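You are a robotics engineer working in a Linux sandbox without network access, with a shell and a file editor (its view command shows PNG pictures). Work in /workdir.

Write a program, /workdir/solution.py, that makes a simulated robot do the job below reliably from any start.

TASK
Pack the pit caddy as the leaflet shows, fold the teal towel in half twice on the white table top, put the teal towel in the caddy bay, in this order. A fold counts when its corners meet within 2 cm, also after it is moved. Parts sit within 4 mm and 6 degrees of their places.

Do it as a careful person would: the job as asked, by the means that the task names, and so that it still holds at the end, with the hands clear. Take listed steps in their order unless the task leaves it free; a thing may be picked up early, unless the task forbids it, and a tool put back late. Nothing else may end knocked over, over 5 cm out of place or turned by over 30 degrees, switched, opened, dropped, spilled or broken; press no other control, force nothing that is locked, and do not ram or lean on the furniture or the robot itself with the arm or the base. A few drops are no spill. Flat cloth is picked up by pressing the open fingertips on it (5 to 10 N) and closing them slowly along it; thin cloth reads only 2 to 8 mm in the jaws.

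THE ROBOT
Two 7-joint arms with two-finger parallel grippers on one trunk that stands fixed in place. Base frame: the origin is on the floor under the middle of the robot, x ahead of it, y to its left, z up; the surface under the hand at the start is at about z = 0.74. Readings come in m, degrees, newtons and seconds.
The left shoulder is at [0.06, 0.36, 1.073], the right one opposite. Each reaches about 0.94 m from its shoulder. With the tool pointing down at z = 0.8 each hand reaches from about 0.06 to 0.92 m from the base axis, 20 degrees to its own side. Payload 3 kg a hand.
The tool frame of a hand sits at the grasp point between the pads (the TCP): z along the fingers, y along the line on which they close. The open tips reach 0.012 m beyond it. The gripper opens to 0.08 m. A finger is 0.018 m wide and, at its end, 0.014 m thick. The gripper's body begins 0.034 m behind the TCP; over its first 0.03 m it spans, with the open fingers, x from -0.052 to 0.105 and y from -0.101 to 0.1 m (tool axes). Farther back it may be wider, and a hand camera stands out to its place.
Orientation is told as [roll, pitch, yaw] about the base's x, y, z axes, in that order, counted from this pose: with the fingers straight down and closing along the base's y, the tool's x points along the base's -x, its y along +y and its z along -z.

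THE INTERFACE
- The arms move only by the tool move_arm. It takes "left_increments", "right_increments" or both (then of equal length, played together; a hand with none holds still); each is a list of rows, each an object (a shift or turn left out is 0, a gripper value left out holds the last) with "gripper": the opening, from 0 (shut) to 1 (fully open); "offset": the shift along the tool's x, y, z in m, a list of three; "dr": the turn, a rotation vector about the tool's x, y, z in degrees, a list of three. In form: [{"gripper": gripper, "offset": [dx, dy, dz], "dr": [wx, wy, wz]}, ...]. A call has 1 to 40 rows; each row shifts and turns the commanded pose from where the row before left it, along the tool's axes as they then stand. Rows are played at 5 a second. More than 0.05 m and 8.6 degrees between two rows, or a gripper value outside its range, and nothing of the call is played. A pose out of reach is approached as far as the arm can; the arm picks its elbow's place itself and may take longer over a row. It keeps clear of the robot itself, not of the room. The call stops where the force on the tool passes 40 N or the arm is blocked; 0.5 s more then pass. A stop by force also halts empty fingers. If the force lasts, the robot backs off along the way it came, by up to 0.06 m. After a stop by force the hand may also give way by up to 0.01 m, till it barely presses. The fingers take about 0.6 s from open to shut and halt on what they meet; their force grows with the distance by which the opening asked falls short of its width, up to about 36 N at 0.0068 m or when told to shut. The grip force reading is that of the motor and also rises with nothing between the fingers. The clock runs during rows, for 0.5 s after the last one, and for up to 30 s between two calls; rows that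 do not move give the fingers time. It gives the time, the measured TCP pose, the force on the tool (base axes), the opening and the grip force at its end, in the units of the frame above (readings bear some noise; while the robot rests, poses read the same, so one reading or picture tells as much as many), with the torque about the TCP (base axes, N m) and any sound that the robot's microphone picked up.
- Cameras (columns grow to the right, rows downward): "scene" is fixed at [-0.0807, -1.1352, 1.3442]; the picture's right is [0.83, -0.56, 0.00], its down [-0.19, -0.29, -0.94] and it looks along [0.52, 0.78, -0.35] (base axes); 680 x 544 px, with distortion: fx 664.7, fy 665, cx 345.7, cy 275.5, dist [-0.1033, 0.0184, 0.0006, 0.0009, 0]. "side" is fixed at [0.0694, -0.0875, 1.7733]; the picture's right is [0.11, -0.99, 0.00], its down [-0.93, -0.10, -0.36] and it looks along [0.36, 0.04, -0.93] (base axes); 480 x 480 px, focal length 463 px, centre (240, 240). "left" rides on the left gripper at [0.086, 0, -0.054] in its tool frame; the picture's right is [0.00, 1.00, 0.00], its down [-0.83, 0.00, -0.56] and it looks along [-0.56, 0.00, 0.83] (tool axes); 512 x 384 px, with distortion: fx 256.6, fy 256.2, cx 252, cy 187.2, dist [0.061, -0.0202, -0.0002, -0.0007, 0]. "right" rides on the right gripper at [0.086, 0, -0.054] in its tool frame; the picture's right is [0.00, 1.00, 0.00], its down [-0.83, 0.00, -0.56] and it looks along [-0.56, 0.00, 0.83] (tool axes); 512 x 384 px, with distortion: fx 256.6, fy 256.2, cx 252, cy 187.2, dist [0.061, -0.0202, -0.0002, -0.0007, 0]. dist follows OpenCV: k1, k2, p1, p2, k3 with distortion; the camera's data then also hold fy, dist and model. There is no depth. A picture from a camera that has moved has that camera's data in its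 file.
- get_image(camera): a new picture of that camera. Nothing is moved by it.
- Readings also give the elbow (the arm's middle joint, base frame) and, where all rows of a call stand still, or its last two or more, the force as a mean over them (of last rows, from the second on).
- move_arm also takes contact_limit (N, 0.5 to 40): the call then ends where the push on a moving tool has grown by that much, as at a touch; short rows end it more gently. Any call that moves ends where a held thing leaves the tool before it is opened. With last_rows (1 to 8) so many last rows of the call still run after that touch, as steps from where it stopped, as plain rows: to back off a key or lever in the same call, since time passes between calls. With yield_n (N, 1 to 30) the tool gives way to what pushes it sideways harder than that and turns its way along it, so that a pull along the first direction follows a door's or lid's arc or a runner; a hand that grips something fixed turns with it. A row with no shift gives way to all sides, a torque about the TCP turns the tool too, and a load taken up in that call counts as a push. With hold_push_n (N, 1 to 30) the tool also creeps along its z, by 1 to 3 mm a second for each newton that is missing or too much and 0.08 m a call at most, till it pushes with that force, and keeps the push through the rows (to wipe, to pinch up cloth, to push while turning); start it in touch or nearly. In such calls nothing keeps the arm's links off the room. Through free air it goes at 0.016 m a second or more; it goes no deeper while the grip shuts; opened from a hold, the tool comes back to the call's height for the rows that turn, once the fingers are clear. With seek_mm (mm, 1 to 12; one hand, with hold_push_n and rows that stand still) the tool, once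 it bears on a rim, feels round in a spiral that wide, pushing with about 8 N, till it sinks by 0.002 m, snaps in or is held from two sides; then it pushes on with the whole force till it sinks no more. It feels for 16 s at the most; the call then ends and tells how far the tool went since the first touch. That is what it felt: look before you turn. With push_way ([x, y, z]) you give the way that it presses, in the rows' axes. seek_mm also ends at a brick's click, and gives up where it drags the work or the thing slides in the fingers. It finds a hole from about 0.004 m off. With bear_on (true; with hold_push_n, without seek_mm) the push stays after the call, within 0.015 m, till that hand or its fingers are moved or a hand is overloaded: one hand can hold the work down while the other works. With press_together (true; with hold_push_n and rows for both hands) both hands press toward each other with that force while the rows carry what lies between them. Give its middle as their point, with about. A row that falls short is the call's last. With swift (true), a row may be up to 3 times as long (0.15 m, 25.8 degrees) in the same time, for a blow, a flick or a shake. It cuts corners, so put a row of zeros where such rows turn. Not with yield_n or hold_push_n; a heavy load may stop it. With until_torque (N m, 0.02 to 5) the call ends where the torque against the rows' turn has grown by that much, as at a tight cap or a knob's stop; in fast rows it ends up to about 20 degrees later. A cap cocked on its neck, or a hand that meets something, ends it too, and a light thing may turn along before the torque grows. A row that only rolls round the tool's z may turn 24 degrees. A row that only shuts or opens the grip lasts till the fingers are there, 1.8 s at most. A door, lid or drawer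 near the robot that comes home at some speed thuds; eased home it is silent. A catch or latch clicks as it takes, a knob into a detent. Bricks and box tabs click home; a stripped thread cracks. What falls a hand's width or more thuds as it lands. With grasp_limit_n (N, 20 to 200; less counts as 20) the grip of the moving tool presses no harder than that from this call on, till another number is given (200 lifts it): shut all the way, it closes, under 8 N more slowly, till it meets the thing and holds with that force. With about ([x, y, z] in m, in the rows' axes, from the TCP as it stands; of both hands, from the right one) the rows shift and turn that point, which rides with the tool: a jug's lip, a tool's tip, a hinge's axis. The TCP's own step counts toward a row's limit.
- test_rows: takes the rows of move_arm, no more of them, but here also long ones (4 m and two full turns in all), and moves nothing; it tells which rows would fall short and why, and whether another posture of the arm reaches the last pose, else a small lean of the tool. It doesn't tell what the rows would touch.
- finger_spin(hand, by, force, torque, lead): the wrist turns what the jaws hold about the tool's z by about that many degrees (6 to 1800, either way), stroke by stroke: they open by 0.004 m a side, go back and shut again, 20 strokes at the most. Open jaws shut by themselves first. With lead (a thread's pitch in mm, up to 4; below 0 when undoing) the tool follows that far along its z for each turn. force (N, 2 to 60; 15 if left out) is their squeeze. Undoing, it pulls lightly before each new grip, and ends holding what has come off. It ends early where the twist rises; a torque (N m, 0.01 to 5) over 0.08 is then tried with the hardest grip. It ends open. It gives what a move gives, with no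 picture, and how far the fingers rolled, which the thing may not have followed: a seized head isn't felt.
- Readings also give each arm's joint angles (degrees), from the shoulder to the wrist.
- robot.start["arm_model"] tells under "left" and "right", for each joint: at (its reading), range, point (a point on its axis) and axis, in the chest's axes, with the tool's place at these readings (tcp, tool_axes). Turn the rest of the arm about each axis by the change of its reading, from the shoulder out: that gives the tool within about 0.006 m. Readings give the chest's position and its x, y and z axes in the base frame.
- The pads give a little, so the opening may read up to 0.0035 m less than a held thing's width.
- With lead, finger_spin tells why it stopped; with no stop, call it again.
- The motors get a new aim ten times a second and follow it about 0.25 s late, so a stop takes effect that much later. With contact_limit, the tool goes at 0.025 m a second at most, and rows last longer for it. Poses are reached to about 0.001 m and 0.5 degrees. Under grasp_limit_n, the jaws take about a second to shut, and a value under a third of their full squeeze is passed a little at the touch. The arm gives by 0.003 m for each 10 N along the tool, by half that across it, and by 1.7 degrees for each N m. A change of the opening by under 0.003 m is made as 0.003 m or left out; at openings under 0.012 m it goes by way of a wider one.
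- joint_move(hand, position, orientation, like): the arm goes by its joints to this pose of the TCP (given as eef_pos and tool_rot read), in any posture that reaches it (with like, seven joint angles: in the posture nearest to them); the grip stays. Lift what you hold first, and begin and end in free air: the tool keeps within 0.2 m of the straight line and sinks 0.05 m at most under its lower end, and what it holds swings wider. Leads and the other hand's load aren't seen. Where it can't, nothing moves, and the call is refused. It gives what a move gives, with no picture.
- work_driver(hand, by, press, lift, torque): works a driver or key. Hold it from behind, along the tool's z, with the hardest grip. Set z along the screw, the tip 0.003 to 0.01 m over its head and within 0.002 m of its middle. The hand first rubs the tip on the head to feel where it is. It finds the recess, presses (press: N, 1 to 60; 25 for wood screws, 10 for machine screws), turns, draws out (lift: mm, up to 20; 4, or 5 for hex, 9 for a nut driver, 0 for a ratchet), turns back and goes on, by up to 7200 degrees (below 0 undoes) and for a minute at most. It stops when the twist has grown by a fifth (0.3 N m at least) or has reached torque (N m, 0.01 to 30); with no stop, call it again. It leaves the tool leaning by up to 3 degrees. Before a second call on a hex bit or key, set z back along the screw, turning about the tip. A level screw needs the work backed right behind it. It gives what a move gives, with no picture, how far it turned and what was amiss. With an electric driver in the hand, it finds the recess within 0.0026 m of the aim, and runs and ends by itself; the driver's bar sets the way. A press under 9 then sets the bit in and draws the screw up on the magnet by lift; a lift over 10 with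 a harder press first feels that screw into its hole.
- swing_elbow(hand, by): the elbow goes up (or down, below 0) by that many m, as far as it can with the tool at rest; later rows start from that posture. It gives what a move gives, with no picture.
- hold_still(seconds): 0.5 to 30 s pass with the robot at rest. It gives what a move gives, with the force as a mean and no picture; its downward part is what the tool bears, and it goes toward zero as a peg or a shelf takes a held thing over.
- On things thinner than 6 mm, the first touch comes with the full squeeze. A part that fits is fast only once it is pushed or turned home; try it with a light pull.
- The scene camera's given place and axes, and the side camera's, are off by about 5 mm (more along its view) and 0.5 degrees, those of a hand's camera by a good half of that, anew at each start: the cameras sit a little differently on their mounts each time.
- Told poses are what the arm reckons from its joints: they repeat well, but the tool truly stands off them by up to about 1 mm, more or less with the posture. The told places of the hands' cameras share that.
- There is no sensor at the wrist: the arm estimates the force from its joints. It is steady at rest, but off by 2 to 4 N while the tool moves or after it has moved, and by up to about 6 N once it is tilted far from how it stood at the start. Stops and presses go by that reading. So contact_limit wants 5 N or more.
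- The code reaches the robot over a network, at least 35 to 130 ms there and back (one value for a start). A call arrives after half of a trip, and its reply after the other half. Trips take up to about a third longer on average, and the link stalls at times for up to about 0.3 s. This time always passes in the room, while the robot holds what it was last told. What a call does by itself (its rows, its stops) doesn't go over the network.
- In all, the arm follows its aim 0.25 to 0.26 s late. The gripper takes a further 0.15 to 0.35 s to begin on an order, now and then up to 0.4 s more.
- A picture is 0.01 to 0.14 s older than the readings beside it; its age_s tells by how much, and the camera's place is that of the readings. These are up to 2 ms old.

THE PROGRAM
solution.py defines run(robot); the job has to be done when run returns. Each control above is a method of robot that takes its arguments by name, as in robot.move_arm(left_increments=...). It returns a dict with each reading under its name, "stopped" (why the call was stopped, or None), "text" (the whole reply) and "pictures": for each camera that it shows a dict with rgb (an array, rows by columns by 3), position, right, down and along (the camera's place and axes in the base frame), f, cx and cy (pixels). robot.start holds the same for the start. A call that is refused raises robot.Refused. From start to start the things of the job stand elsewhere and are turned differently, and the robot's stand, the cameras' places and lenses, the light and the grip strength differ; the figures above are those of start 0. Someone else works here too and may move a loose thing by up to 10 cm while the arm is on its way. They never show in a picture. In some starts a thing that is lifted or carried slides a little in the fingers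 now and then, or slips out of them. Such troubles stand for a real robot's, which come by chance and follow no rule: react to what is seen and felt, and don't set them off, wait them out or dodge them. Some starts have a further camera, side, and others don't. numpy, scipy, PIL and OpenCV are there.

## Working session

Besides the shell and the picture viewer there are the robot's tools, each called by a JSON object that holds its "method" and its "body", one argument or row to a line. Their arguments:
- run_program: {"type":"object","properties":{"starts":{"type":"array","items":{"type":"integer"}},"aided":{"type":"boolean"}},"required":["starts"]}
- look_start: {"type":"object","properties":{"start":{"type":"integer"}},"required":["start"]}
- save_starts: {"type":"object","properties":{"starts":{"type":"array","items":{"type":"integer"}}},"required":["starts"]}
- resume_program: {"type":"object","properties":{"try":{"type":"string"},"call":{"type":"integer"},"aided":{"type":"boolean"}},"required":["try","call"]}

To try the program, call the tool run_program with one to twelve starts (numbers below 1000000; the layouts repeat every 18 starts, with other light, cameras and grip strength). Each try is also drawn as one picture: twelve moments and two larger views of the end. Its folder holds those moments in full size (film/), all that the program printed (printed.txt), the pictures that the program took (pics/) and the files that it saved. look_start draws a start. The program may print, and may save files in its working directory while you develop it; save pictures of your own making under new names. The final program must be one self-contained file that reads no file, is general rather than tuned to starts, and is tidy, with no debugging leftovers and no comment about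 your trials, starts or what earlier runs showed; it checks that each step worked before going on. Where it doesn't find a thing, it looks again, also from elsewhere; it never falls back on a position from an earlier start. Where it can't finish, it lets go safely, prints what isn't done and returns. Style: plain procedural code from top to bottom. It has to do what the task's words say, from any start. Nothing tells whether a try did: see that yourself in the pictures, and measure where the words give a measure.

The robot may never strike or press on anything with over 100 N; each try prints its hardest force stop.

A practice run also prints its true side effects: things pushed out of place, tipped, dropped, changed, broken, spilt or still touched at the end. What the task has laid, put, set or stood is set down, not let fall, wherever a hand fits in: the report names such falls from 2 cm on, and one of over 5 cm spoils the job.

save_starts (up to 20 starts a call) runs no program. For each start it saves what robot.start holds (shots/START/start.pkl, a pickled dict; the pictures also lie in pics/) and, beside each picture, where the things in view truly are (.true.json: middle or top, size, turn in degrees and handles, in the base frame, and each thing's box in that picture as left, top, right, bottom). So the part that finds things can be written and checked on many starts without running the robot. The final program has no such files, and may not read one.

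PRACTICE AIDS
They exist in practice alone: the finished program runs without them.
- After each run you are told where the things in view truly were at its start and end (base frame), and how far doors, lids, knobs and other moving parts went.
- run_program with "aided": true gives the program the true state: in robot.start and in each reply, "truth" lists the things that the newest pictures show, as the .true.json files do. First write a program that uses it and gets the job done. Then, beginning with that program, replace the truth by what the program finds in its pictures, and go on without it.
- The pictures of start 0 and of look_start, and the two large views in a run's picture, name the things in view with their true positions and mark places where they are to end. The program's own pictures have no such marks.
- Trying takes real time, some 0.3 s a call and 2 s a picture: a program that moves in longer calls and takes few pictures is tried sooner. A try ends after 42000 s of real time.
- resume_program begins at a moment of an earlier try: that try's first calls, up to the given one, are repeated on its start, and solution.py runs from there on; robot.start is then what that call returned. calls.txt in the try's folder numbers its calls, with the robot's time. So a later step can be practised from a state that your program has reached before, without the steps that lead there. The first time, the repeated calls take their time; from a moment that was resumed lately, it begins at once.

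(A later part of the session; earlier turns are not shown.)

{"method": "run_program", "body": {
  "starts": [138,139,140,141,142,143,144,145,146,147]
}}

```text
start 138: the program ran to its end; ended at 2095 s after 1328 calls; force stops 2, the hardest at 47 N; side effects: none; picture: runs/108_start138/film.png
truly, at the start (base frame, m): white dish wheel middle [0.276, 0.047, 0.752], turned 35.0 degrees; white dish wheel middle [0.362, -0.075, 0.752], turned 121.0 degrees; white dish wheel middle [0.446, 0.041, 0.752], turned -4.0 degrees; white dish wheel middle [0.55, 0.048, 0.752], turned -94.0 degrees; red oil bottle middle [0.302, -0.156, 0.784], turned 13.0 degrees; yellow oil bottle middle [0.452, -0.126, 0.784], turned 164.0 degrees; green oil bottle middle [0.625, 0.068, 0.784], turned -124.0 degrees; purple oil bottle middle [0.571, -0.077, 0.784], turned 77.0 degrees; short race pack middle [0.372, 0.017, 0.788], turned -133.0 degrees; short race pack middle [0.546, -0.022, 0.788], turned -104.0 degrees; teal towel middle [0.707, -0.195, 0.759], its own corners [[0.666, -0.142, 0.741], [0.6, -0.239, 0.741], [0.827, -0.268, 0.741], [0.763, -0.109, 0.741]], 26% lying open; white table top top [0.55, -0.2, 0.74], turned -90.0 degrees; caddy bay top [0.358, 0.23, 0.744], turned -90.0 degrees; leaflet middle [0.767, 0.206, 0.873], turned -90.0 degrees; pit caddy middle [0.41, 0.23, 0.799], turned -90.0 degrees
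truly, at the end (base frame, m): white dish wheel middle [0.504, 0.318, 0.756], turned 66.0 degrees; white dish wheel middle [0.504, 0.319, 0.831], turned -122.0 degrees; white dish wheel middle [0.505, 0.319, 0.781], turned -60.0 degrees; white dish wheel middle [0.504, 0.318, 0.806], turned 121.0 degrees; red oil bottle middle [0.478, 0.259, 0.788], turned -46.0 degrees; yellow oil bottle middle [0.53, 0.258, 0.788], turned 104.0 degrees; green oil bottle middle [0.478, 0.129, 0.788], turned -94.0 degrees; purple oil bottle middle [0.53, 0.129, 0.788], turned 47.0 degrees; short race pack middle [0.504, 0.215, 0.792], turned -90.0 degrees; short race pack middle [0.504, 0.173, 0.792], turned -90.0 degrees; teal towel middle [0.36, 0.23, 0.748], its own corners [[0.429, 0.137, 0.746], [0.429, 0.144, 0.745], [0.425, 0.135, 0.76], [0.425, 0.135, 0.755]], 27% lying open; white table top top [0.55, -0.2, 0.74], turned -90.0 degrees; caddy bay top [0.358, 0.231, 0.744], turned -90.0 degrees; yellow club t-shirt middle [0.425, -0.558, 0.776], its own corners (two of the hem, then the upper outer ends) [[0.346, -0.558, 0.742], [0.417, -0.547, 0.742], [0.472, -0.65, 0.741], [0.37, -0.475, 0.741]], the middle of its top edge [0.506, -0.57, 0.745], 19% lying open; pit caddy middle [0.41, 0.231, 0.799], turned -90.0 degrees; folded yellow club t-shirt middle [0.405, -0.835, 0.771], turned -89.0 degrees

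start 139: the program ran to its end; ended at 4966 s after 2633 calls; force stops 0; side effects: none; picture: runs/108_start139/film.png
truly, at the start (base frame, m): white dish wheel middle [0.347, 0.102, 0.752], turned 83.0 degrees; white dish wheel middle [0.499, -0.07, 0.752], turned -137.0 degrees; white dish wheel middle [0.452, 0.082, 0.752], turned -88.0 degrees; white dish wheel middle [0.701, 0.001, 0.752], turned -88.0 degrees; red oil bottle middle [0.273, 0.106, 0.784], turned -170.0 degrees; yellow oil bottle middle [0.319, -0.052, 0.784], turned -67.0 degrees; green oil bottle middle [0.444, 0.013, 0.784], turned 94.0 degrees; purple oil bottle middle [0.574, -0.142, 0.784], turned 41.0 degrees; short race pack middle [0.381, 0.034, 0.788], turned 73.0 degrees; short race pack middle [0.581, 0.016, 0.788], turned -76.0 degrees; teal towel middle [0.726, -0.171, 0.758], its own corners [[0.7, -0.144, 0.741], [0.669, -0.226, 0.741], [0.841, -0.203, 0.741], [0.796, -0.043, 0.741]], 25% lying open; white table top top [0.6, -0.15, 0.74], turned -90.0 degrees; caddy bay top [0.408, 0.28, 0.744], turned -90.0 degrees; pit caddy middle [0.46, 0.28, 0.799], turned -90.0 degrees; leaflet middle [0.786, 0.27, 0.873], turned -94.0 degrees; yellow club t-shirt middle [0.475, -0.508, 0.776], its own corners (two of the hem, then the upper outer ends) [[0.396, -0.507, 0.742], [0.468, -0.497, 0.742], [0.522, -0.6, 0.741], [0.42, -0.425, 0.741]], the middle of its top edge [0.556, -0.52, 0.745], 19% lying open
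truly, at the end (base frame, m): white dish wheel middle [0.553, 0.367, 0.781], turned -77.0 degrees; white dish wheel middle [0.553, 0.368, 0.756], turned -87.0 degrees; white dish wheel middle [0.553, 0.367, 0.806], turned 142.0 degrees; white dish wheel middle [0.554, 0.367, 0.831], turned 22.0 degrees; red oil bottle middle [0.527, 0.307, 0.788], turned 121.0 degrees; yellow oil bottle middle [0.579, 0.307, 0.788], turned -126.0 degrees; green oil bottle middle [0.527, 0.178, 0.788], turned 125.0 degrees; purple oil bottle middle [0.579, 0.177, 0.788], turned 10.0 degrees; short race pack middle [0.553, 0.263, 0.792], turned 90.0 degrees; short race pack middle [0.553, 0.222, 0.792], turned -90.0 degrees; teal towel middle [0.402, 0.28, 0.748], its own corners [[0.34, 0.184, 0.755], [0.359, 0.201, 0.749], [0.336, 0.185, 0.746], [0.332, 0.188, 0.745]], 27% lying open; white table top top [0.6, -0.15, 0.74], turned -90.0 degrees; caddy bay top [0.407, 0.28, 0.744], turned -90.0 degrees; yellow club t-shirt middle [0.475, -0.508, 0.776], its own corners (two of the hem, then the upper outer ends) [[0.396, -0.507, 0.742], [0.468, -0.497, 0.742], [0.522, -0.6, 0.741], [0.42, -0.425, 0.741]], the middle of its top edge [0.556, -0.52, 0.745], 19% lying open; pit caddy middle [0.459, 0.28, 0.799], turned -90.0 degrees; folded yellow club t-shirt middle [0.455, -0.785, 0.771], turned -89.0 degrees

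start 140: the program ran to its end; ended at 2621 s after 1428 calls; force stops 0; side effects: none; picture: runs/108_start140/film.png
truly, at the start (base frame, m): white dish wheel middle [0.386, 0.232, 0.752], turned -120.0 degrees; white dish wheel middle [0.473, 0.234, 0.752], turned -90.0 degrees; white dish wheel middle [0.562, 0.197, 0.752], turned 106.0 degrees; white dish wheel middle [0.671, 0.218, 0.752], turned -56.0 degrees; red oil bottle middle [0.379, 0.073, 0.784], turned 82.0 degrees; yellow oil bottle middle [0.438, 0.138, 0.784], turned -163.0 degrees; green oil bottle middle [0.46, 0.082, 0.784], turned 118.0 degrees; purple oil bottle middle [0.727, 0.096, 0.784], turned -166.0 degrees; short race pack middle [0.615, 0.082, 0.788], turned -80.0 degrees; short race pack middle [0.52, 0.119, 0.788], turned -37.0 degrees; teal towel middle [0.726, -0.033, 0.76], its own corners [[0.712, -0.007, 0.741], [0.659, -0.081, 0.741], [0.84, -0.085, 0.741], [0.816, 0.084, 0.742]], 26% lying open; white table top top [0.65, 0.0, 0.74], turned -90.0 degrees; caddy bay top [0.458, 0.43, 0.744], turned -90.0 degrees; pit caddy middle [0.51, 0.43, 0.799], turned -90.0 degrees; yellow club t-shirt middle [0.525, -0.358, 0.776], its own corners (two of the hem, then the upper outer ends) [[0.446, -0.357, 0.742], [0.518, -0.347, 0.742], [0.572, -0.45, 0.741], [0.47, -0.275, 0.741]], the middle of its top edge [0.606, -0.37, 0.745], 19% lying open
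truly, at the end (base frame, m): white dish wheel middle [0.599, 0.519, 0.806], turned -118.0 degrees; white dish wheel middle [0.598, 0.519, 0.831], turned -48.0 degrees; white dish wheel middle [0.599, 0.519, 0.756], turned -34.0 degrees; white dish wheel middle [0.598, 0.519, 0.781], turned -126.0 degrees; red oil bottle middle [0.573, 0.459, 0.788], turned 142.0 degrees; yellow oil bottle middle [0.625, 0.459, 0.788], turned 138.0 degrees; green oil bottle middle [0.575, 0.328, 0.788], turned 152.0 degrees; purple oil bottle middle [0.626, 0.329, 0.788], turned 164.0 degrees; short race pack middle [0.6, 0.373, 0.792], turned -89.0 degrees; short race pack middle [0.6, 0.415, 0.792], turned -89.0 degrees; teal towel middle [0.455, 0.429, 0.748], its own corners [[0.52, 0.34, 0.745], [0.502, 0.328, 0.745], [0.518, 0.329, 0.745], [0.498, 0.351, 0.753]], 26% lying open; white table top top [0.65, 0.0, 0.74], turned -90.0 degrees; caddy bay top [0.454, 0.429, 0.744], turned -89.0 degrees; folded yellow club t-shirt middle [0.505, -0.634, 0.771], turned -89.0 degrees; pit caddy middle [0.506, 0.43, 0.799], turned -89.0 degrees; yellow club t-shirt middle [0.525, -0.358, 0.776], its own corners (two of the hem, then the upper outer ends) [[0.446, -0.357, 0.742], [0.518, -0.347, 0.742], [0.572, -0.45, 0.741], [0.47, -0.275, 0.741]], the middle of its top edge [0.606, -0.37, 0.745], 19% lying open

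start 141: the program ran to its end; ended at 2138 s after 1278 calls; force stops 0; side effects: none; picture: runs/108_start141/film.png
truly, at the start (base frame, m): white dish wheel middle [0.349, 0.021, 0.752], turned -68.0 degrees; white dish wheel middle [0.391, 0.105, 0.752], turned -88.0 degrees; white dish wheel middle [0.47, 0.091, 0.752], turned -99.0 degrees; white dish wheel middle [0.645, -0.02, 0.752], turned -128.0 degrees; red oil bottle middle [0.37, -0.055, 0.784], turned 104.0 degrees; yellow oil bottle middle [0.457, 0.021, 0.784], turned -141.0 degrees; green oil bottle middle [0.541, 0.007, 0.784], turned 154.0 degrees; purple oil bottle middle [0.434, -0.086, 0.784], turned 13.0 degrees; short race pack middle [0.393, -0.154, 0.788], turned 75.0 degrees; short race pack middle [0.547, -0.099, 0.788], turned -170.0 degrees; teal towel middle [0.71, -0.162, 0.762], its own corners [[0.676, -0.138, 0.741], [0.622, -0.22, 0.745], [0.807, -0.205, 0.741], [0.765, -0.031, 0.744]], 26% lying open; white table top top [0.6, -0.15, 0.74], turned -90.0 degrees; caddy bay top [0.408, 0.28, 0.744], turned -90.0 degrees; pit caddy middle [0.46, 0.28, 0.799], turned -90.0 degrees; leaflet middle [0.732, 0.332, 0.873], turned -93.0 degrees; yellow club t-shirt middle [0.475, -0.508, 0.776], its own corners (two of the hem, then the upper outer ends) [[0.396, -0.507, 0.742], [0.468, -0.497, 0.742], [0.522, -0.6, 0.741], [0.42, -0.425, 0.741]], the middle of its top edge [0.556, -0.52, 0.745], 19% lying open
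truly, at the end (base frame, m): white dish wheel middle [0.554, 0.369, 0.756], turned 23.0 degrees; white dish wheel middle [0.553, 0.369, 0.806], turned 77.0 degrees; white dish wheel middle [0.554, 0.369, 0.781], turned 57.0 degrees; white dish wheel middle [0.554, 0.369, 0.831], turned 1.0 degrees; red oil bottle middle [0.527, 0.309, 0.788], turned 34.0 degrees; yellow oil bottle middle [0.58, 0.308, 0.788], turned 159.0 degrees; green oil bottle middle [0.528, 0.179, 0.788], turned -176.0 degrees; purple oil bottle middle [0.58, 0.178, 0.788], turned -18.0 degrees; short race pack middle [0.554, 0.223, 0.792], turned 90.0 degrees; short race pack middle [0.553, 0.265, 0.792], turned 90.0 degrees; teal towel middle [0.41, 0.28, 0.748], its own corners [[0.475, 0.192, 0.745], [0.47, 0.184, 0.745], [0.474, 0.184, 0.746], [0.472, 0.186, 0.748]], 26% lying open; white table top top [0.6, -0.15, 0.74], turned -90.0 degrees; caddy bay top [0.408, 0.281, 0.744], turned -90.0 degrees; yellow club t-shirt middle [0.475, -0.508, 0.776], its own corners (two of the hem, then the upper outer ends) [[0.396, -0.507, 0.742], [0.468, -0.497, 0.742], [0.522, -0.6, 0.741], [0.42, -0.425, 0.741]], the middle of its top edge [0.556, -0.52, 0.745], 19% lying open; pit caddy middle [0.46, 0.281, 0.799], turned -90.0 degrees; leaflet middle [0.732, 0.332, 0.873], turned -93.0 degrees

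start 142: the program ran to its end; ended at 2757 s after 1572 calls; force stops 0; side effects: none; picture: runs/108_start142/film.png
truly, at the start (base frame, m): white dish wheel middle [0.381, 0.165, 0.752], turned 51.0 degrees; white dish wheel middle [0.468, 0.181, 0.752], turned -97.0 degrees; white dish wheel middle [0.568, 0.177, 0.752], turned -163.0 degrees; white dish wheel middle [0.666, 0.168, 0.752], turned 26.0 degrees; red oil bottle middle [0.467, -0.007, 0.784], turned -176.0 degrees; yellow oil bottle middle [0.66, 0.095, 0.784], turned 17.0 degrees; green oil bottle middle [0.604, 0.009, 0.784], turned -75.0 degrees; purple oil bottle middle [0.413, -0.031, 0.784], turned -103.0 degrees; short race pack middle [0.44, 0.076, 0.788], turned 119.0 degrees; short race pack middle [0.525, 0.058, 0.788], turned 79.0 degrees; teal towel middle [0.783, -0.041, 0.767], its own corners [[0.753, 0.011, 0.741], [0.677, -0.084, 0.747], [0.868, -0.072, 0.741], [0.831, 0.07, 0.745]], 19% lying open; white table top top [0.65, -0.05, 0.74], turned -90.0 degrees; caddy bay top [0.458, 0.38, 0.744], turned -90.0 degrees; pit caddy middle [0.51, 0.38, 0.799], turned -90.0 degrees; leaflet middle [0.834, 0.378, 0.873], turned -89.0 degrees; yellow club t-shirt middle [0.525, -0.408, 0.776], its own corners (two of the hem, then the upper outer ends) [[0.446, -0.407, 0.742], [0.518, -0.397, 0.742], [0.572, -0.5, 0.741], [0.47, -0.325, 0.741]], the middle of its top edge [0.606, -0.42, 0.745], 19% lying open
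truly, at the end (base frame, m): white dish wheel middle [0.604, 0.467, 0.756], turned -94.0 degrees; white dish wheel middle [0.603, 0.468, 0.831], turned -107.0 degrees; white dish wheel middle [0.604, 0.467, 0.806], turned -128.0 degrees; white dish wheel middle [0.604, 0.467, 0.781], turned -80.0 degrees; red oil bottle middle [0.578, 0.407, 0.788], turned -115.0 degrees; yellow oil bottle middle [0.63, 0.408, 0.788], turned -43.0 degrees; green oil bottle middle [0.578, 0.278, 0.788], turned -48.0 degrees; purple oil bottle middle [0.63, 0.278, 0.788], turned -134.0 degrees; short race pack middle [0.603, 0.364, 0.792], turned 90.0 degrees; short race pack middle [0.604, 0.322, 0.792], turned 89.0 degrees; teal towel middle [0.456, 0.381, 0.748], its own corners [[0.387, 0.288, 0.754], [0.388, 0.286, 0.753], [0.395, 0.288, 0.75], [0.403, 0.302, 0.748]], 27% lying open; white table top top [0.65, -0.05, 0.74], turned -90.0 degrees; caddy bay top [0.458, 0.38, 0.744], turned -90.0 degrees; yellow club t-shirt middle [0.525, -0.408, 0.776], its own corners (two of the hem, then the upper outer ends) [[0.446, -0.407, 0.742], [0.518, -0.397, 0.742], [0.572, -0.5, 0.741], [0.47, -0.325, 0.741]], the middle of its top edge [0.606, -0.42, 0.745], 19% lying open; pit caddy middle [0.51, 0.38, 0.799], turned -90.0 degrees; folded yellow club t-shirt middle [0.505, -0.684, 0.771], turned -89.0 degrees

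start 143: the program ran to its end; ended at 1445 s after 1028 calls; force stops 0; side effects: none; picture: runs/108_start143/film.png
truly, at the start (base frame, m): white dish wheel middle [0.338, -0.103, 0.752], turned -98.0 degrees; white dish wheel middle [0.427, -0.046, 0.752], turned 83.0 degrees; white dish wheel middle [0.517, -0.024, 0.752], turned 167.0 degrees; white dish wheel middle [0.602, -0.008, 0.752], turned -89.0 degrees; red oil bottle middle [0.373, -0.173, 0.784], turned -54.0 degrees; yellow oil bottle middle [0.469, -0.199, 0.784], turned 148.0 degrees; green oil bottle middle [0.428, -0.145, 0.784], turned 176.0 degrees; purple oil bottle middle [0.528, -0.1, 0.784], turned 113.0 degrees; short race pack middle [0.603, -0.141, 0.788], turned -122.0 degrees; short race pack middle [0.656, -0.075, 0.788], turned -114.0 degrees; teal towel middle [0.743, -0.28, 0.761], its own corners [[0.718, -0.234, 0.741], [0.663, -0.322, 0.742], [0.861, -0.315, 0.741], [0.842, -0.168, 0.741]], 26% lying open; white table top top [0.6, -0.25, 0.74], turned -90.0 degrees; caddy bay top [0.408, 0.18, 0.744], turned -90.0 degrees; leaflet middle [0.793, 0.177, 0.873], turned -91.0 degrees; pit caddy middle [0.46, 0.18, 0.799], turned -90.0 degrees; yellow club t-shirt middle [0.475, -0.608, 0.776], its own corners (two of the hem, then the upper outer ends) [[0.396, -0.607, 0.742], [0.468, -0.597, 0.742], [0.522, -0.7, 0.741], [0.42, -0.525, 0.741]], the middle of its top edge [0.556, -0.62, 0.745], 19% lying open
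truly, at the end (base frame, m): white dish wheel middle [0.553, 0.267, 0.781], turned 13.0 degrees; white dish wheel middle [0.553, 0.267, 0.806], turned -81.0 degrees; white dish wheel middle [0.553, 0.267, 0.831], turned 48.0 degrees; white dish wheel middle [0.553, 0.267, 0.756], turned 97.0 degrees; red oil bottle middle [0.527, 0.207, 0.788], turned -125.0 degrees; yellow oil bottle middle [0.579, 0.208, 0.788], turned 88.0 degrees; green oil bottle middle [0.527, 0.077, 0.788], turned -158.0 degrees; purple oil bottle middle [0.579, 0.077, 0.788], turned 83.0 degrees; short race pack middle [0.553, 0.121, 0.792], turned -90.0 degrees; short race pack middle [0.553, 0.164, 0.792], turned -90.0 degrees; teal towel middle [0.402, 0.184, 0.748], its own corners [[0.334, 0.089, 0.754], [0.339, 0.088, 0.753], [0.336, 0.092, 0.747], [0.33, 0.098, 0.747]], 26% lying open; white table top top [0.6, -0.25, 0.74], turned -90.0 degrees; caddy bay top [0.407, 0.179, 0.744], turned -90.0 degrees; yellow club t-shirt middle [0.475, -0.608, 0.776], its own corners (two of the hem, then the upper outer ends) [[0.396, -0.607, 0.742], [0.468, -0.597, 0.742], [0.522, -0.7, 0.741], [0.42, -0.525, 0.741]], the middle of its top edge [0.556, -0.62, 0.745], 19% lying open; pit caddy middle [0.459, 0.179, 0.799], turned -90.0 degrees

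start 144: the program ran to its end; ended at 3789 s after 2108 calls; force stops 0; side effects: none; picture: runs/108_start144/film.png
truly, at the start (base frame, m): white dish wheel middle [0.401, -0.104, 0.752], turned -163.0 degrees; white dish wheel middle [0.381, -0.009, 0.752], turned -73.0 degrees; white dish wheel middle [0.522, -0.069, 0.752], turned 60.0 degrees; white dish wheel middle [0.614, -0.023, 0.752], turned -75.0 degrees; red oil bottle middle [0.305, -0.12, 0.784], turned 99.0 degrees; yellow oil bottle middle [0.663, 0.083, 0.784], turned 179.0 degrees; green oil bottle middle [0.4, -0.232, 0.784], turned -148.0 degrees; purple oil bottle middle [0.53, -0.155, 0.784], turned -168.0 degrees; short race pack middle [0.52, -0.224, 0.788], turned -136.0 degrees; short race pack middle [0.629, -0.112, 0.788], turned -123.0 degrees; teal towel middle [0.697, -0.257, 0.759], its own corners [[0.663, -0.213, 0.744], [0.61, -0.301, 0.741], [0.785, -0.3, 0.741], [0.756, -0.135, 0.741]], 24% lying open; white table top top [0.6, -0.25, 0.74], turned -90.0 degrees; caddy bay top [0.408, 0.18, 0.744], turned -90.0 degrees; pit caddy middle [0.46, 0.18, 0.799], turned -90.0 degrees; leaflet middle [0.795, 0.13, 0.873], turned -88.0 degrees; yellow club t-shirt middle [0.475, -0.608, 0.776], its own corners (two of the hem, then the upper outer ends) [[0.396, -0.607, 0.742], [0.468, -0.597, 0.742], [0.522, -0.7, 0.741], [0.42, -0.525, 0.741]], the middle of its top edge [0.556, -0.62, 0.745], 19% lying open
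truly, at the end (base frame, m): white dish wheel middle [0.552, 0.269, 0.806], turned 147.0 degrees; white dish wheel middle [0.552, 0.269, 0.756], turned -123.0 degrees; white dish wheel middle [0.552, 0.269, 0.781], turned -169.0 degrees; white dish wheel middle [0.552, 0.269, 0.831], turned -25.0 degrees; red oil bottle middle [0.526, 0.209, 0.788], turned 40.0 degrees; yellow oil bottle middle [0.579, 0.21, 0.788], turned 120.0 degrees; green oil bottle middle [0.527, 0.079, 0.788], turned -117.0 degrees; purple oil bottle middle [0.579, 0.08, 0.788], turned 163.0 degrees; short race pack middle [0.553, 0.123, 0.792], turned 90.0 degrees; short race pack middle [0.553, 0.165, 0.792], turned -90.0 degrees; teal towel middle [0.396, 0.18, 0.748], its own corners [[0.325, 0.096, 0.747], [0.341, 0.083, 0.747], [0.324, 0.085, 0.75], [0.322, 0.092, 0.758]], 26% lying open; white table top top [0.6, -0.25, 0.74], turned -90.0 degrees; caddy bay top [0.407, 0.18, 0.744], turned -90.0 degrees; yellow club t-shirt middle [0.475, -0.608, 0.776], its own corners (two of the hem, then the upper outer ends) [[0.396, -0.607, 0.742], [0.468, -0.597, 0.742], [0.522, -0.7, 0.741], [0.42, -0.525, 0.741]], the middle of its top edge [0.556, -0.62, 0.745], 19% lying open; pit caddy middle [0.459, 0.181, 0.799], turned -90.0 degrees

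start 145: the program ran to its end; ended at 2062 s after 1271 calls; force stops 0; side effects: none; picture: runs/108_start145/film.png
truly, at the start (base frame, m): white dish wheel middle [0.515, -0.218, 0.752], turned -180.0 degrees; white dish wheel middle [0.469, -0.124, 0.752], turned 89.0 degrees; white dish wheel middle [0.521, -0.01, 0.752], turned -90.0 degrees; white dish wheel middle [0.652, -0.022, 0.752], turned -81.0 degrees; red oil bottle middle [0.382, -0.054, 0.784], turned -61.0 degrees; yellow oil bottle middle [0.382, -0.173, 0.784], turned -147.0 degrees; green oil bottle middle [0.448, 0.004, 0.784], turned -86.0 degrees; purple oil bottle middle [0.561, -0.125, 0.784], turned -164.0 degrees; short race pack middle [0.573, -0.072, 0.788], turned -86.0 degrees; short race pack middle [0.631, -0.129, 0.788], turned -75.0 degrees; teal towel middle [0.695, -0.261, 0.761], its own corners [[0.682, -0.237, 0.748], [0.612, -0.302, 0.741], [0.818, -0.304, 0.741], [0.729, -0.178, 0.741]], 24% lying open; white table top top [0.6, -0.25, 0.74], turned -90.0 degrees; caddy bay top [0.408, 0.18, 0.744], turned -90.0 degrees; leaflet middle [0.811, 0.11, 0.873], turned -89.0 degrees; pit caddy middle [0.46, 0.18, 0.799], turned -90.0 degrees; yellow club t-shirt middle [0.475, -0.608, 0.776], its own corners (two of the hem, then the upper outer ends) [[0.396, -0.608, 0.742], [0.467, -0.597, 0.742], [0.522, -0.7, 0.741], [0.42, -0.525, 0.741]], the middle of its top edge [0.556, -0.62, 0.745], 19% lying open
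truly, at the end (base frame, m): white dish wheel middle [0.553, 0.269, 0.756], turned -141.0 degrees; white dish wheel middle [0.553, 0.269, 0.831], turned -95.0 degrees; white dish wheel middle [0.553, 0.269, 0.781], turned -111.0 degrees; white dish wheel middle [0.553, 0.269, 0.806], turned 55.0 degrees; red oil bottle middle [0.527, 0.209, 0.788], turned -131.0 degrees; yellow oil bottle middle [0.58, 0.208, 0.788], turned 153.0 degrees; green oil bottle middle [0.528, 0.079, 0.788], turned -55.0 degrees; purple oil bottle middle [0.58, 0.079, 0.788], turned 166.0 degrees; short race pack middle [0.553, 0.165, 0.792], turned -90.0 degrees; short race pack middle [0.553, 0.123, 0.792], turned -90.0 degrees; teal towel middle [0.408, 0.187, 0.748], its own corners [[0.471, 0.093, 0.745], [0.473, 0.097, 0.745], [0.478, 0.092, 0.757], [0.473, 0.094, 0.755]], 26% lying open; white table top top [0.6, -0.25, 0.74], turned -90.0 degrees; caddy bay top [0.408, 0.18, 0.744], turned -90.0 degrees; yellow club t-shirt middle [0.475, -0.608, 0.776], its own corners (two of the hem, then the upper outer ends) [[0.396, -0.608, 0.742], [0.467, -0.597, 0.742], [0.522, -0.7, 0.741], [0.42, -0.525, 0.741]], the middle of its top edge [0.556, -0.62, 0.745], 19% lying open; pit caddy middle [0.46, 0.181, 0.799], turned -90.0 degrees

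start 146: the program ran to its end; ended at 5724 s after 3102 calls; force stops 1, the hardest at 47 N; side effects: none; picture: runs/108_start146/film.png
truly, at the start (base frame, m): white dish wheel middle [0.253, -0.037, 0.752], turned -6.0 degrees; white dish wheel middle [0.348, 0.006, 0.752], turned -29.0 degrees; white dish wheel middle [0.458, 0.005, 0.752], turned -83.0 degrees; white dish wheel middle [0.624, -0.046, 0.752], turned -88.0 degrees; red oil bottle middle [0.318, -0.192, 0.784], turned 82.0 degrees; yellow oil bottle middle [0.515, -0.079, 0.784], turned -96.0 degrees; green oil bottle middle [0.353, -0.1, 0.784], turned -170.0 degrees; purple oil bottle middle [0.503, -0.134, 0.784], turned -153.0 degrees; short race pack middle [0.44, -0.071, 0.788], turned -86.0 degrees; short race pack middle [0.593, -0.113, 0.788], turned -96.0 degrees; teal towel middle [0.676, -0.183, 0.762], its own corners [[0.639, -0.149, 0.741], [0.561, -0.23, 0.743], [0.774, -0.243, 0.741], [0.74, -0.051, 0.741]], 28% lying open; white table top top [0.55, -0.2, 0.74], turned -90.0 degrees; caddy bay top [0.358, 0.23, 0.744], turned -90.0 degrees; leaflet middle [0.717, 0.21, 0.873], turned -90.0 degrees; pit caddy middle [0.41, 0.23, 0.799], turned -90.0 degrees; yellow club t-shirt middle [0.425, -0.558, 0.776], its own corners (two of the hem, then the upper outer ends) [[0.346, -0.558, 0.742], [0.417, -0.547, 0.742], [0.472, -0.65, 0.741], [0.37, -0.475, 0.741]], the middle of its top edge [0.506, -0.57, 0.745], 19% lying open
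truly, at the end (base frame, m): white dish wheel middle [0.501, 0.317, 0.781], turned 87.0 degrees; white dish wheel middle [0.501, 0.317, 0.806], turned 153.0 degrees; white dish wheel middle [0.501, 0.318, 0.756], turned 127.0 degrees; white dish wheel middle [0.501, 0.317, 0.831], turned -68.0 degrees; red oil bottle middle [0.475, 0.258, 0.788], turned 22.0 degrees; yellow oil bottle middle [0.527, 0.258, 0.788], turned -95.0 degrees; green oil bottle middle [0.476, 0.128, 0.788], turned -140.0 degrees; purple oil bottle middle [0.528, 0.128, 0.788], turned 178.0 degrees; short race pack middle [0.501, 0.171, 0.792], turned -90.0 degrees; short race pack middle [0.501, 0.214, 0.792], turned -90.0 degrees; teal towel middle [0.558, -0.228, 0.744], its own corners [[0.747, -0.273, 0.741], [0.653, -0.417, 0.741], [0.351, -0.237, 0.753], [0.468, -0.012, 0.759]], 89% lying open; white table top top [0.55, -0.2, 0.74], turned -90.0 degrees; caddy bay top [0.355, 0.229, 0.744], turned -90.0 degrees; yellow club t-shirt middle [0.425, -0.558, 0.776], its own corners (two of the hem, then the upper outer ends) [[0.346, -0.558, 0.742], [0.417, -0.547, 0.742], [0.472, -0.65, 0.741], [0.37, -0.475, 0.741]], the middle of its top edge [0.506, -0.57, 0.745], 19% lying open; pit caddy middle [0.407, 0.229, 0.799], turned -90.0 degrees; leaflet middle [0.718, 0.211, 0.873], turned -89.0 degrees
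Not done: the towel could not be folded neatly and put in the bay

start 147: the program ran to its end; ended at 1048 s after 624 calls; force stops 0; side effects: none; picture: runs/108_start147/film.png
truly, at the start (base frame, m): white dish wheel middle [0.324, 0.259, 0.752], turned 71.0 degrees; white dish wheel middle [0.341, 0.037, 0.752], turned -105.0 degrees; white dish wheel middle [0.495, 0.265, 0.752], turned -89.0 degrees; white dish wheel middle [0.536, 0.076, 0.752], turned 88.0 degrees; red oil bottle middle [0.393, 0.187, 0.784], turned -41.0 degrees; yellow oil bottle middle [0.658, 0.224, 0.784], turned -70.0 degrees; green oil bottle middle [0.428, 0.277, 0.784], turned 68.0 degrees; purple oil bottle middle [0.583, 0.224, 0.784], turned -142.0 degrees; short race pack middle [0.647, 0.335, 0.788], turned -14.0 degrees; short race pack middle [0.46, 0.142, 0.788], turned -29.0 degrees; teal towel middle [0.721, 0.014, 0.76], its own corners [[0.698, 0.044, 0.741], [0.654, -0.048, 0.741], [0.838, -0.044, 0.741], [0.827, 0.133, 0.741]], 29% lying open; white table top top [0.6, 0.05, 0.74], turned -90.0 degrees; caddy bay top [0.408, 0.48, 0.744], turned -90.0 degrees; pit caddy middle [0.46, 0.48, 0.799], turned -90.0 degrees; yellow club t-shirt middle [0.475, -0.308, 0.776], its own corners (two of the hem, then the upper outer ends) [[0.396, -0.307, 0.742], [0.468, -0.297, 0.742], [0.522, -0.4, 0.741], [0.42, -0.225, 0.741]], the middle of its top edge [0.556, -0.32, 0.745], 19% lying open
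truly, at the end (base frame, m): white dish wheel middle [0.552, 0.568, 0.831], turned -178.0 degrees; white dish wheel middle [0.552, 0.569, 0.781], turned -145.0 degrees; white dish wheel middle [0.552, 0.568, 0.806], turned -128.0 degrees; white dish wheel middle [0.553, 0.569, 0.756], turned -2.0 degrees; red oil bottle middle [0.526, 0.509, 0.788], turned 20.0 degrees; yellow oil bottle middle [0.578, 0.509, 0.788], turned -130.0 degrees; green oil bottle middle [0.528, 0.379, 0.788], turned 98.0 degrees; purple oil bottle middle [0.579, 0.378, 0.788], turned -172.0 degrees; short race pack middle [0.553, 0.465, 0.792], turned -90.0 degrees; short race pack middle [0.553, 0.423, 0.792], turned -89.0 degrees; teal towel middle [0.402, 0.481, 0.748], its own corners [[0.342, 0.384, 0.746], [0.339, 0.389, 0.745], [0.339, 0.383, 0.75], [0.338, 0.386, 0.746]], 27% lying open; white table top top [0.6, 0.05, 0.74], turned -90.0 degrees; caddy bay top [0.407, 0.48, 0.744], turned -90.0 degrees; folded yellow club t-shirt middle [0.455, -0.585, 0.771], turned -89.0 degrees; pit caddy middle [0.459, 0.48, 0.799], turned -90.0 degrees; folded yellow club t-shirt middle [0.465, -0.58, 0.75], turned -91.0 degrees
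```

```bash
cd /workdir/w && python3 -c "
import numpy as np, itertools
D={138:[[0.429, 0.137, 0.746], [0.429, 0.144, 0.745], [0.425, 0.135, 0.76], [0.425, 0.135, 0.755]],
139:[[0.34, 0.184, 0.755], [0.359, 0.201, 0.749], [0.336, 0.185, 0.746], [0.332, 0.188, 0.745]],
140:[[0.52, 0.34, 0.745], [0.502, 0.328, 0.745], [0.518, 0.329, 0.745], [0.498, 0.351, 0.753]],
141:[[0.475, 0.192, 0.745], [0.47, 0.184, 0.745], [0.474, 0.184, 0.746], [0.472, 0.186, 0.748]],
142:[[0.387, 0.288, 0.754], [0.388, 0.286, 0.753], [0.395, 0.288, 0.75], [0.403, 0.302, 0.748]],
143:[[0.334, 0.089, 0.754], [0.339, 0.088, 0.753], [0.336, 0.092, 0.747], [0.33, 0.098, 0.747]],
144:[[0.325, 0.096, 0.747], [0.341, 0.083, 0.747], [0.324, 0.085, 0.75], [0.322, 0.092, 0.758]],
145:[[0.471, 0.093, 0.745], [0.473, 0.097, 0.745], [0.478, 0.092, 0.757], [0.473, 0.094, 0.755]],
147:[[0.342, 0.384, 0.746], [0.339, 0.389, 0.745], [0.339, 0.383, 0.75], [0.338, 0.386, 0.746]]}
for k,c in D.items():
    c=np.array(c)*1000
    print(k,{(i,j):(round(np.linalg.norm(c[i]-c[j]),1),round(np.linalg.norm((c[i]-c[j])[:2]),1)) for i,j in itertools.combinations(range(4),2)})
" | sed 's/np.float64//g'; ls -la --time-style=full-iso ../runs/108_start*/calls.txt
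```

```text
138 {(0, 1): ((7.1), (7.0)), (0, 2): ((14.7), (4.5)), (0, 3): ((10.0), (4.5)), (1, 2): ((17.9), (9.8)), (1, 3): ((14.0), (9.8)), (2, 3): ((5.0), (0.0))}
139 {(0, 1): ((26.2), (25.5)), (0, 2): ((9.9), (4.1)), (0, 3): ((13.4), (8.9)), (1, 2): ((28.2), (28.0)), (1, 3): ((30.2), (30.0)), (2, 3): ((5.1), (5.0))}
140 {(0, 1): ((21.6), (21.6)), (0, 2): ((11.2), (11.2)), (0, 3): ((25.9), (24.6)), (1, 2): ((16.0), (16.0)), (1, 3): ((24.7), (23.3)), (2, 3): ((30.8), (29.7))}
141 {(0, 1): ((9.4), (9.4)), (0, 2): ((8.1), (8.1)), (0, 3): ((7.3), (6.7)), (1, 2): ((4.1), (4.0)), (1, 3): ((4.1), (2.8)), (2, 3): ((3.5), (2.8))}
142 {(0, 1): ((2.4), (2.2)), (0, 2): ((8.9), (8.0)), (0, 3): ((22.1), (21.3)), (1, 2): ((7.9), (7.3)), (1, 3): ((22.5), (21.9)), (2, 3): ((16.2), (16.1))}
143 {(0, 1): ((5.2), (5.1)), (0, 2): ((7.9), (3.6)), (0, 3): ((12.1), (9.8)), (1, 2): ((7.8), (5.0)), (1, 3): ((14.7), (13.5)), (2, 3): ((8.5), (8.5))}
144 {(0, 1): ((20.6), (20.6)), (0, 2): ((11.4), (11.0)), (0, 3): ((12.1), (5.0)), (1, 2): ((17.4), (17.1)), (1, 3): ((23.7), (21.0)), (2, 3): ((10.8), (7.3))}
145 {(0, 1): ((4.5), (4.5)), (0, 2): ((13.9), (7.1)), (0, 3): ((10.2), (2.2)), (1, 2): ((13.9), (7.1)), (1, 3): ((10.4), (3.0)), (2, 3): ((5.7), (5.4))}
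147 {(0, 1): ((5.9), (5.8)), (0, 2): ((5.1), (3.2)), (0, 3): ((4.5), (4.5)), (1, 2): ((7.8), (6.0)), (1, 3): ((3.3), (3.2)), (2, 3): ((5.1), (3.2))}
-rw-r--r-- 1 agent agent 29165 1970-01-01 00:00:00.000000000 +0000 ../runs/108_start138/calls.txt
-rw-r--r-- 1 agent agent 59943 1970-01-01 00:00:00.000000000 +0000 ../runs/108_start139/calls.txt
-rw-r--r-- 1 agent agent 31650 1970-01-01 00:00:00.000000000 +0000 ../runs/108_start140/calls.txt
-rw-r--r-- 1 agent agent 28085 1970-01-01 00:00:00.000000000 +0000 ../runs/108_start141/calls.txt
-rw-r--r-- 1 agent agent 34953 1970-01-01 00:00:00.000000000 +0000 ../runs/108_start142/calls.txt
-rw-r--r-- 1 agent agent 22074 1970-01-01 00:00:00.000000000 +0000 ../runs/108_start143/calls.txt
-rw-r--r-- 1 agent agent 47398 1970-01-01 00:00:00.000000000 +0000 ../runs/108_start144/calls.txt
-rw-r--r-- 1 agent agent 27869 1970-01-01 00:00:00.000000000 +0000 ../runs/108_start145/calls.txt
-rw-r--r-- 1 agent agent 70646 1970-01-01 00:00:00.000000000 +0000 ../runs/108_start146/calls.txt
-rw-r--r-- 1 agent agent 13207 1970-01-01 00:00:00.000000000 +0000 ../runs/108_start147/calls.txt
```

```bash
cd /workdir/w && cat t90.py; echo ------; cat t94.py; echo -----; cat t95.py; echo ----; cat t91.py; nproc; free -g; ls ../runs | sed 's/_start.*//' | sort | uniq -c | tail -30; ls ../*.py ../dbg* 2>/dev/null
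```

```text
from pl import *
import pickle
out=[]; M=pickle.load(open('m107.pkl','rb'))
for s in range(126,138):
    run='107_start%d'%s; ss=sees(run); c=calls(run); fs=files(run)
    for n,t,k in ss:
        if k!='P': continue
        nx=[m for m in range(n+1,n+9) if m in fs and fs[m][1]=='left']
        if not nx: continue
        near=view(run,nx[0],mount=M[s,'left'])
        if abs(near['pose'][4])>3: continue
        v=view(run,n,mount=M[s,'left']); o=S.towel_outline([v],np.array([.15,-.6]),np.array([.95,.65]),height=.004)
        cs=S.rectangle_of(o)[0]; want=near['pose'][:2]+.11*S.direction(near['pose'][5]); tip=cs[S.length(cs-want).argmin()]
        r=dict(s=s,n=n,m=nx[0],o=o,tip=tip,h=near['pose'][2]-.74)
        print(s,n,'h %.3f'%r['h'],'shade %.3f %.3f'%(S.shade_step(v,o,tip),S.shade_step(near,o,tip)),'rise %.1f lack %.1f'%(1000*S.rise_at(near,o,tip),1000*S.length(o-tip).min()),tip,(S.length(np.roll(cs,-1,0)-cs)*1000).round())
        uv=S.project(near,np.r_[tip,.745]).astype(int); im=np.pad(near['raw'][:,:,::-1],((100,100),(100,100),(0,0)))[uv[1]+100-30:uv[1]+100+60,uv[0]+100-65:uv[0]+100+65]
        im=cv2.resize(im,None,fx=2.5,fy=2.5,interpolation=cv2.INTER_CUBIC); cv2.putText(im,'%d %d'%(s,n),(3,14),0,.5,(0,0,255),1); r['im']=im; out.append(r)
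pickle.dump(out,open('t90.pkl','wb'))
ims=[r['im'] for r in out]
while len(ims)%6: ims.append(ims[0]*0)
cv2.imwrite('a.png',np.vstack([np.hstack(ims[i:i+6]) for i in range(0,len(ims),6)]))
------
from pl import *
import pickle
M={}
for s in range(126,138):
    run='107_start%d'%s
    for n,h in ((2,'left'),(4,'right')):
        n=[k for k,f in files(run).items() if f[1]==h][0]
        v=view(run,n); p=v['pose'].copy(); p[3:]=[0,25,0]; p[:3]=v['at']-S.tool_axes(p)@[.086,0,-.054] if 0 else [.52,.33 if h=='left' else -.2,1.12]; del v['hidden']
        M[s,h],sh=S.find_mount(v,p); print(s,h,M[s,h]*[1000,1000,1000,1,1,1],round(sh,2),(v['pose']-p)*[1000,1000,1000,1,1,1])
pickle.dump(M,open('m107.pkl','wb'))
-----
from pl import *
import pickle
M=pickle.load(open('m107.pkl','rb'))
from multiprocessing import Pool
def f(s):
    run='107_start%d'%s; ss=sees(run); out=[]
    try: pre=pickle.load(open('pl_107_%d.pkl'%s,'rb'))[1]
    except Exception: pre=None
    for i,(n,t,k) in enumerate(ss):
        if pre and pre[i][1] is not None and k=='T':
            c,st=S.rectangle_of(pre[i][1]); L=S.length(np.roll(c,-1,0)-c)
            if np.abs(L-[.392,.137]*2).max()>.03 or st>.03: continue
        if k=='P' and ss[i-1][2]=='P': continue
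        vs=[view(run,n,mount=M[s,'left'])]+([view(run,n+1,mount=M[s,'right'])] if k=='T' else [])
        mid=vs[0]['at'][:2]
        o=S.towel_outline(vs,np.array([.2,-.55]),np.array([.9,.35]),height=.002 if k=='T' else .004)
        if o is None: continue
        c,st=S.rectangle_of(o); L=S.length(np.roll(c,-1,0)-c)
        if k=='P': out.append('%d %d   PACKET %s ~%.0f next %s'%(s,n,(L*1000).round(),st*1000,ss[i+1][2])); continue
        if np.abs(L-[.392,.137]*2).max()>.03 or st>.03: continue
        r=[]
        for tip in c:
            sl=max(vs,key=lambda v:S.length(v['at'][:2]-tip)/(v['at'][2]-.74))
            r.append('%3.0f/%4.1f/%4.1f'%(1000*max(S.shade_step(v,o,tip) for v in vs),1000*S.rise_at(sl,o,tip),1000*S.length(o-tip).min()))
        out.append('%d %d strip %s ~%2.0f h%4.0f  %s'%(s,n,(L*1000).round(),st*1000,S.heading(-S.left_of(c[1]-c[0])),'  '.join(r)))
    return out
with Pool() as p:
    for r in p.map(f,range(126,138),1): print('\n'.join(l for l in r if 'PACKET' in l)); open('t95.txt','a').write('\n'.join(r)+'\n')
----
from pl import *
rows=[]
for s,ns in ((128,(2152,2206,2232,2263)),(132,(1085,1127,1152))):
    run='107_start%d'%s; ss=[x[0] for x in sees(run)]
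    for n in ns:
        n=min(ss,key=lambda m:abs(m-n))
        vs=[view(run,n),view(run,n+1)]; o=S.towel_outline(vs,np.array([.15,-.6]),np.array([.95,.65])); mid=S.centre_of(o)
        tips,l=S.tips_of(o); print(s,n,tips.ravel(),(l*1000).round(),(S.length(o[:,None]-tips).min(0)*1000).round(1))
        if n in (2152,1085): continue
        rows.append(np.vstack([plane_img(v,mid-.24,mid+.24,.0012) for v in vs])[:800,:400])
cv2.imwrite('a.png',np.hstack(rows))
2
               total        used        free      shared  buff/cache   available
Mem:               3           0           3           0           0           3
Swap:              0           0           0
      1 079
      1 080
      1 081
      1 082
      1 083
      1 084
      1 085
      1 086
      1 087
      1 088
      1 089
      1 090
      1 091
      1 092
      1 093
      1 094
      1 095
     12 096
     12 097
      1 098
      1 099
      1 100
      8 101
     10 102
      8 103
     12 104
     12 105
      2 106
     12 107
     10 108
../solution.py
```

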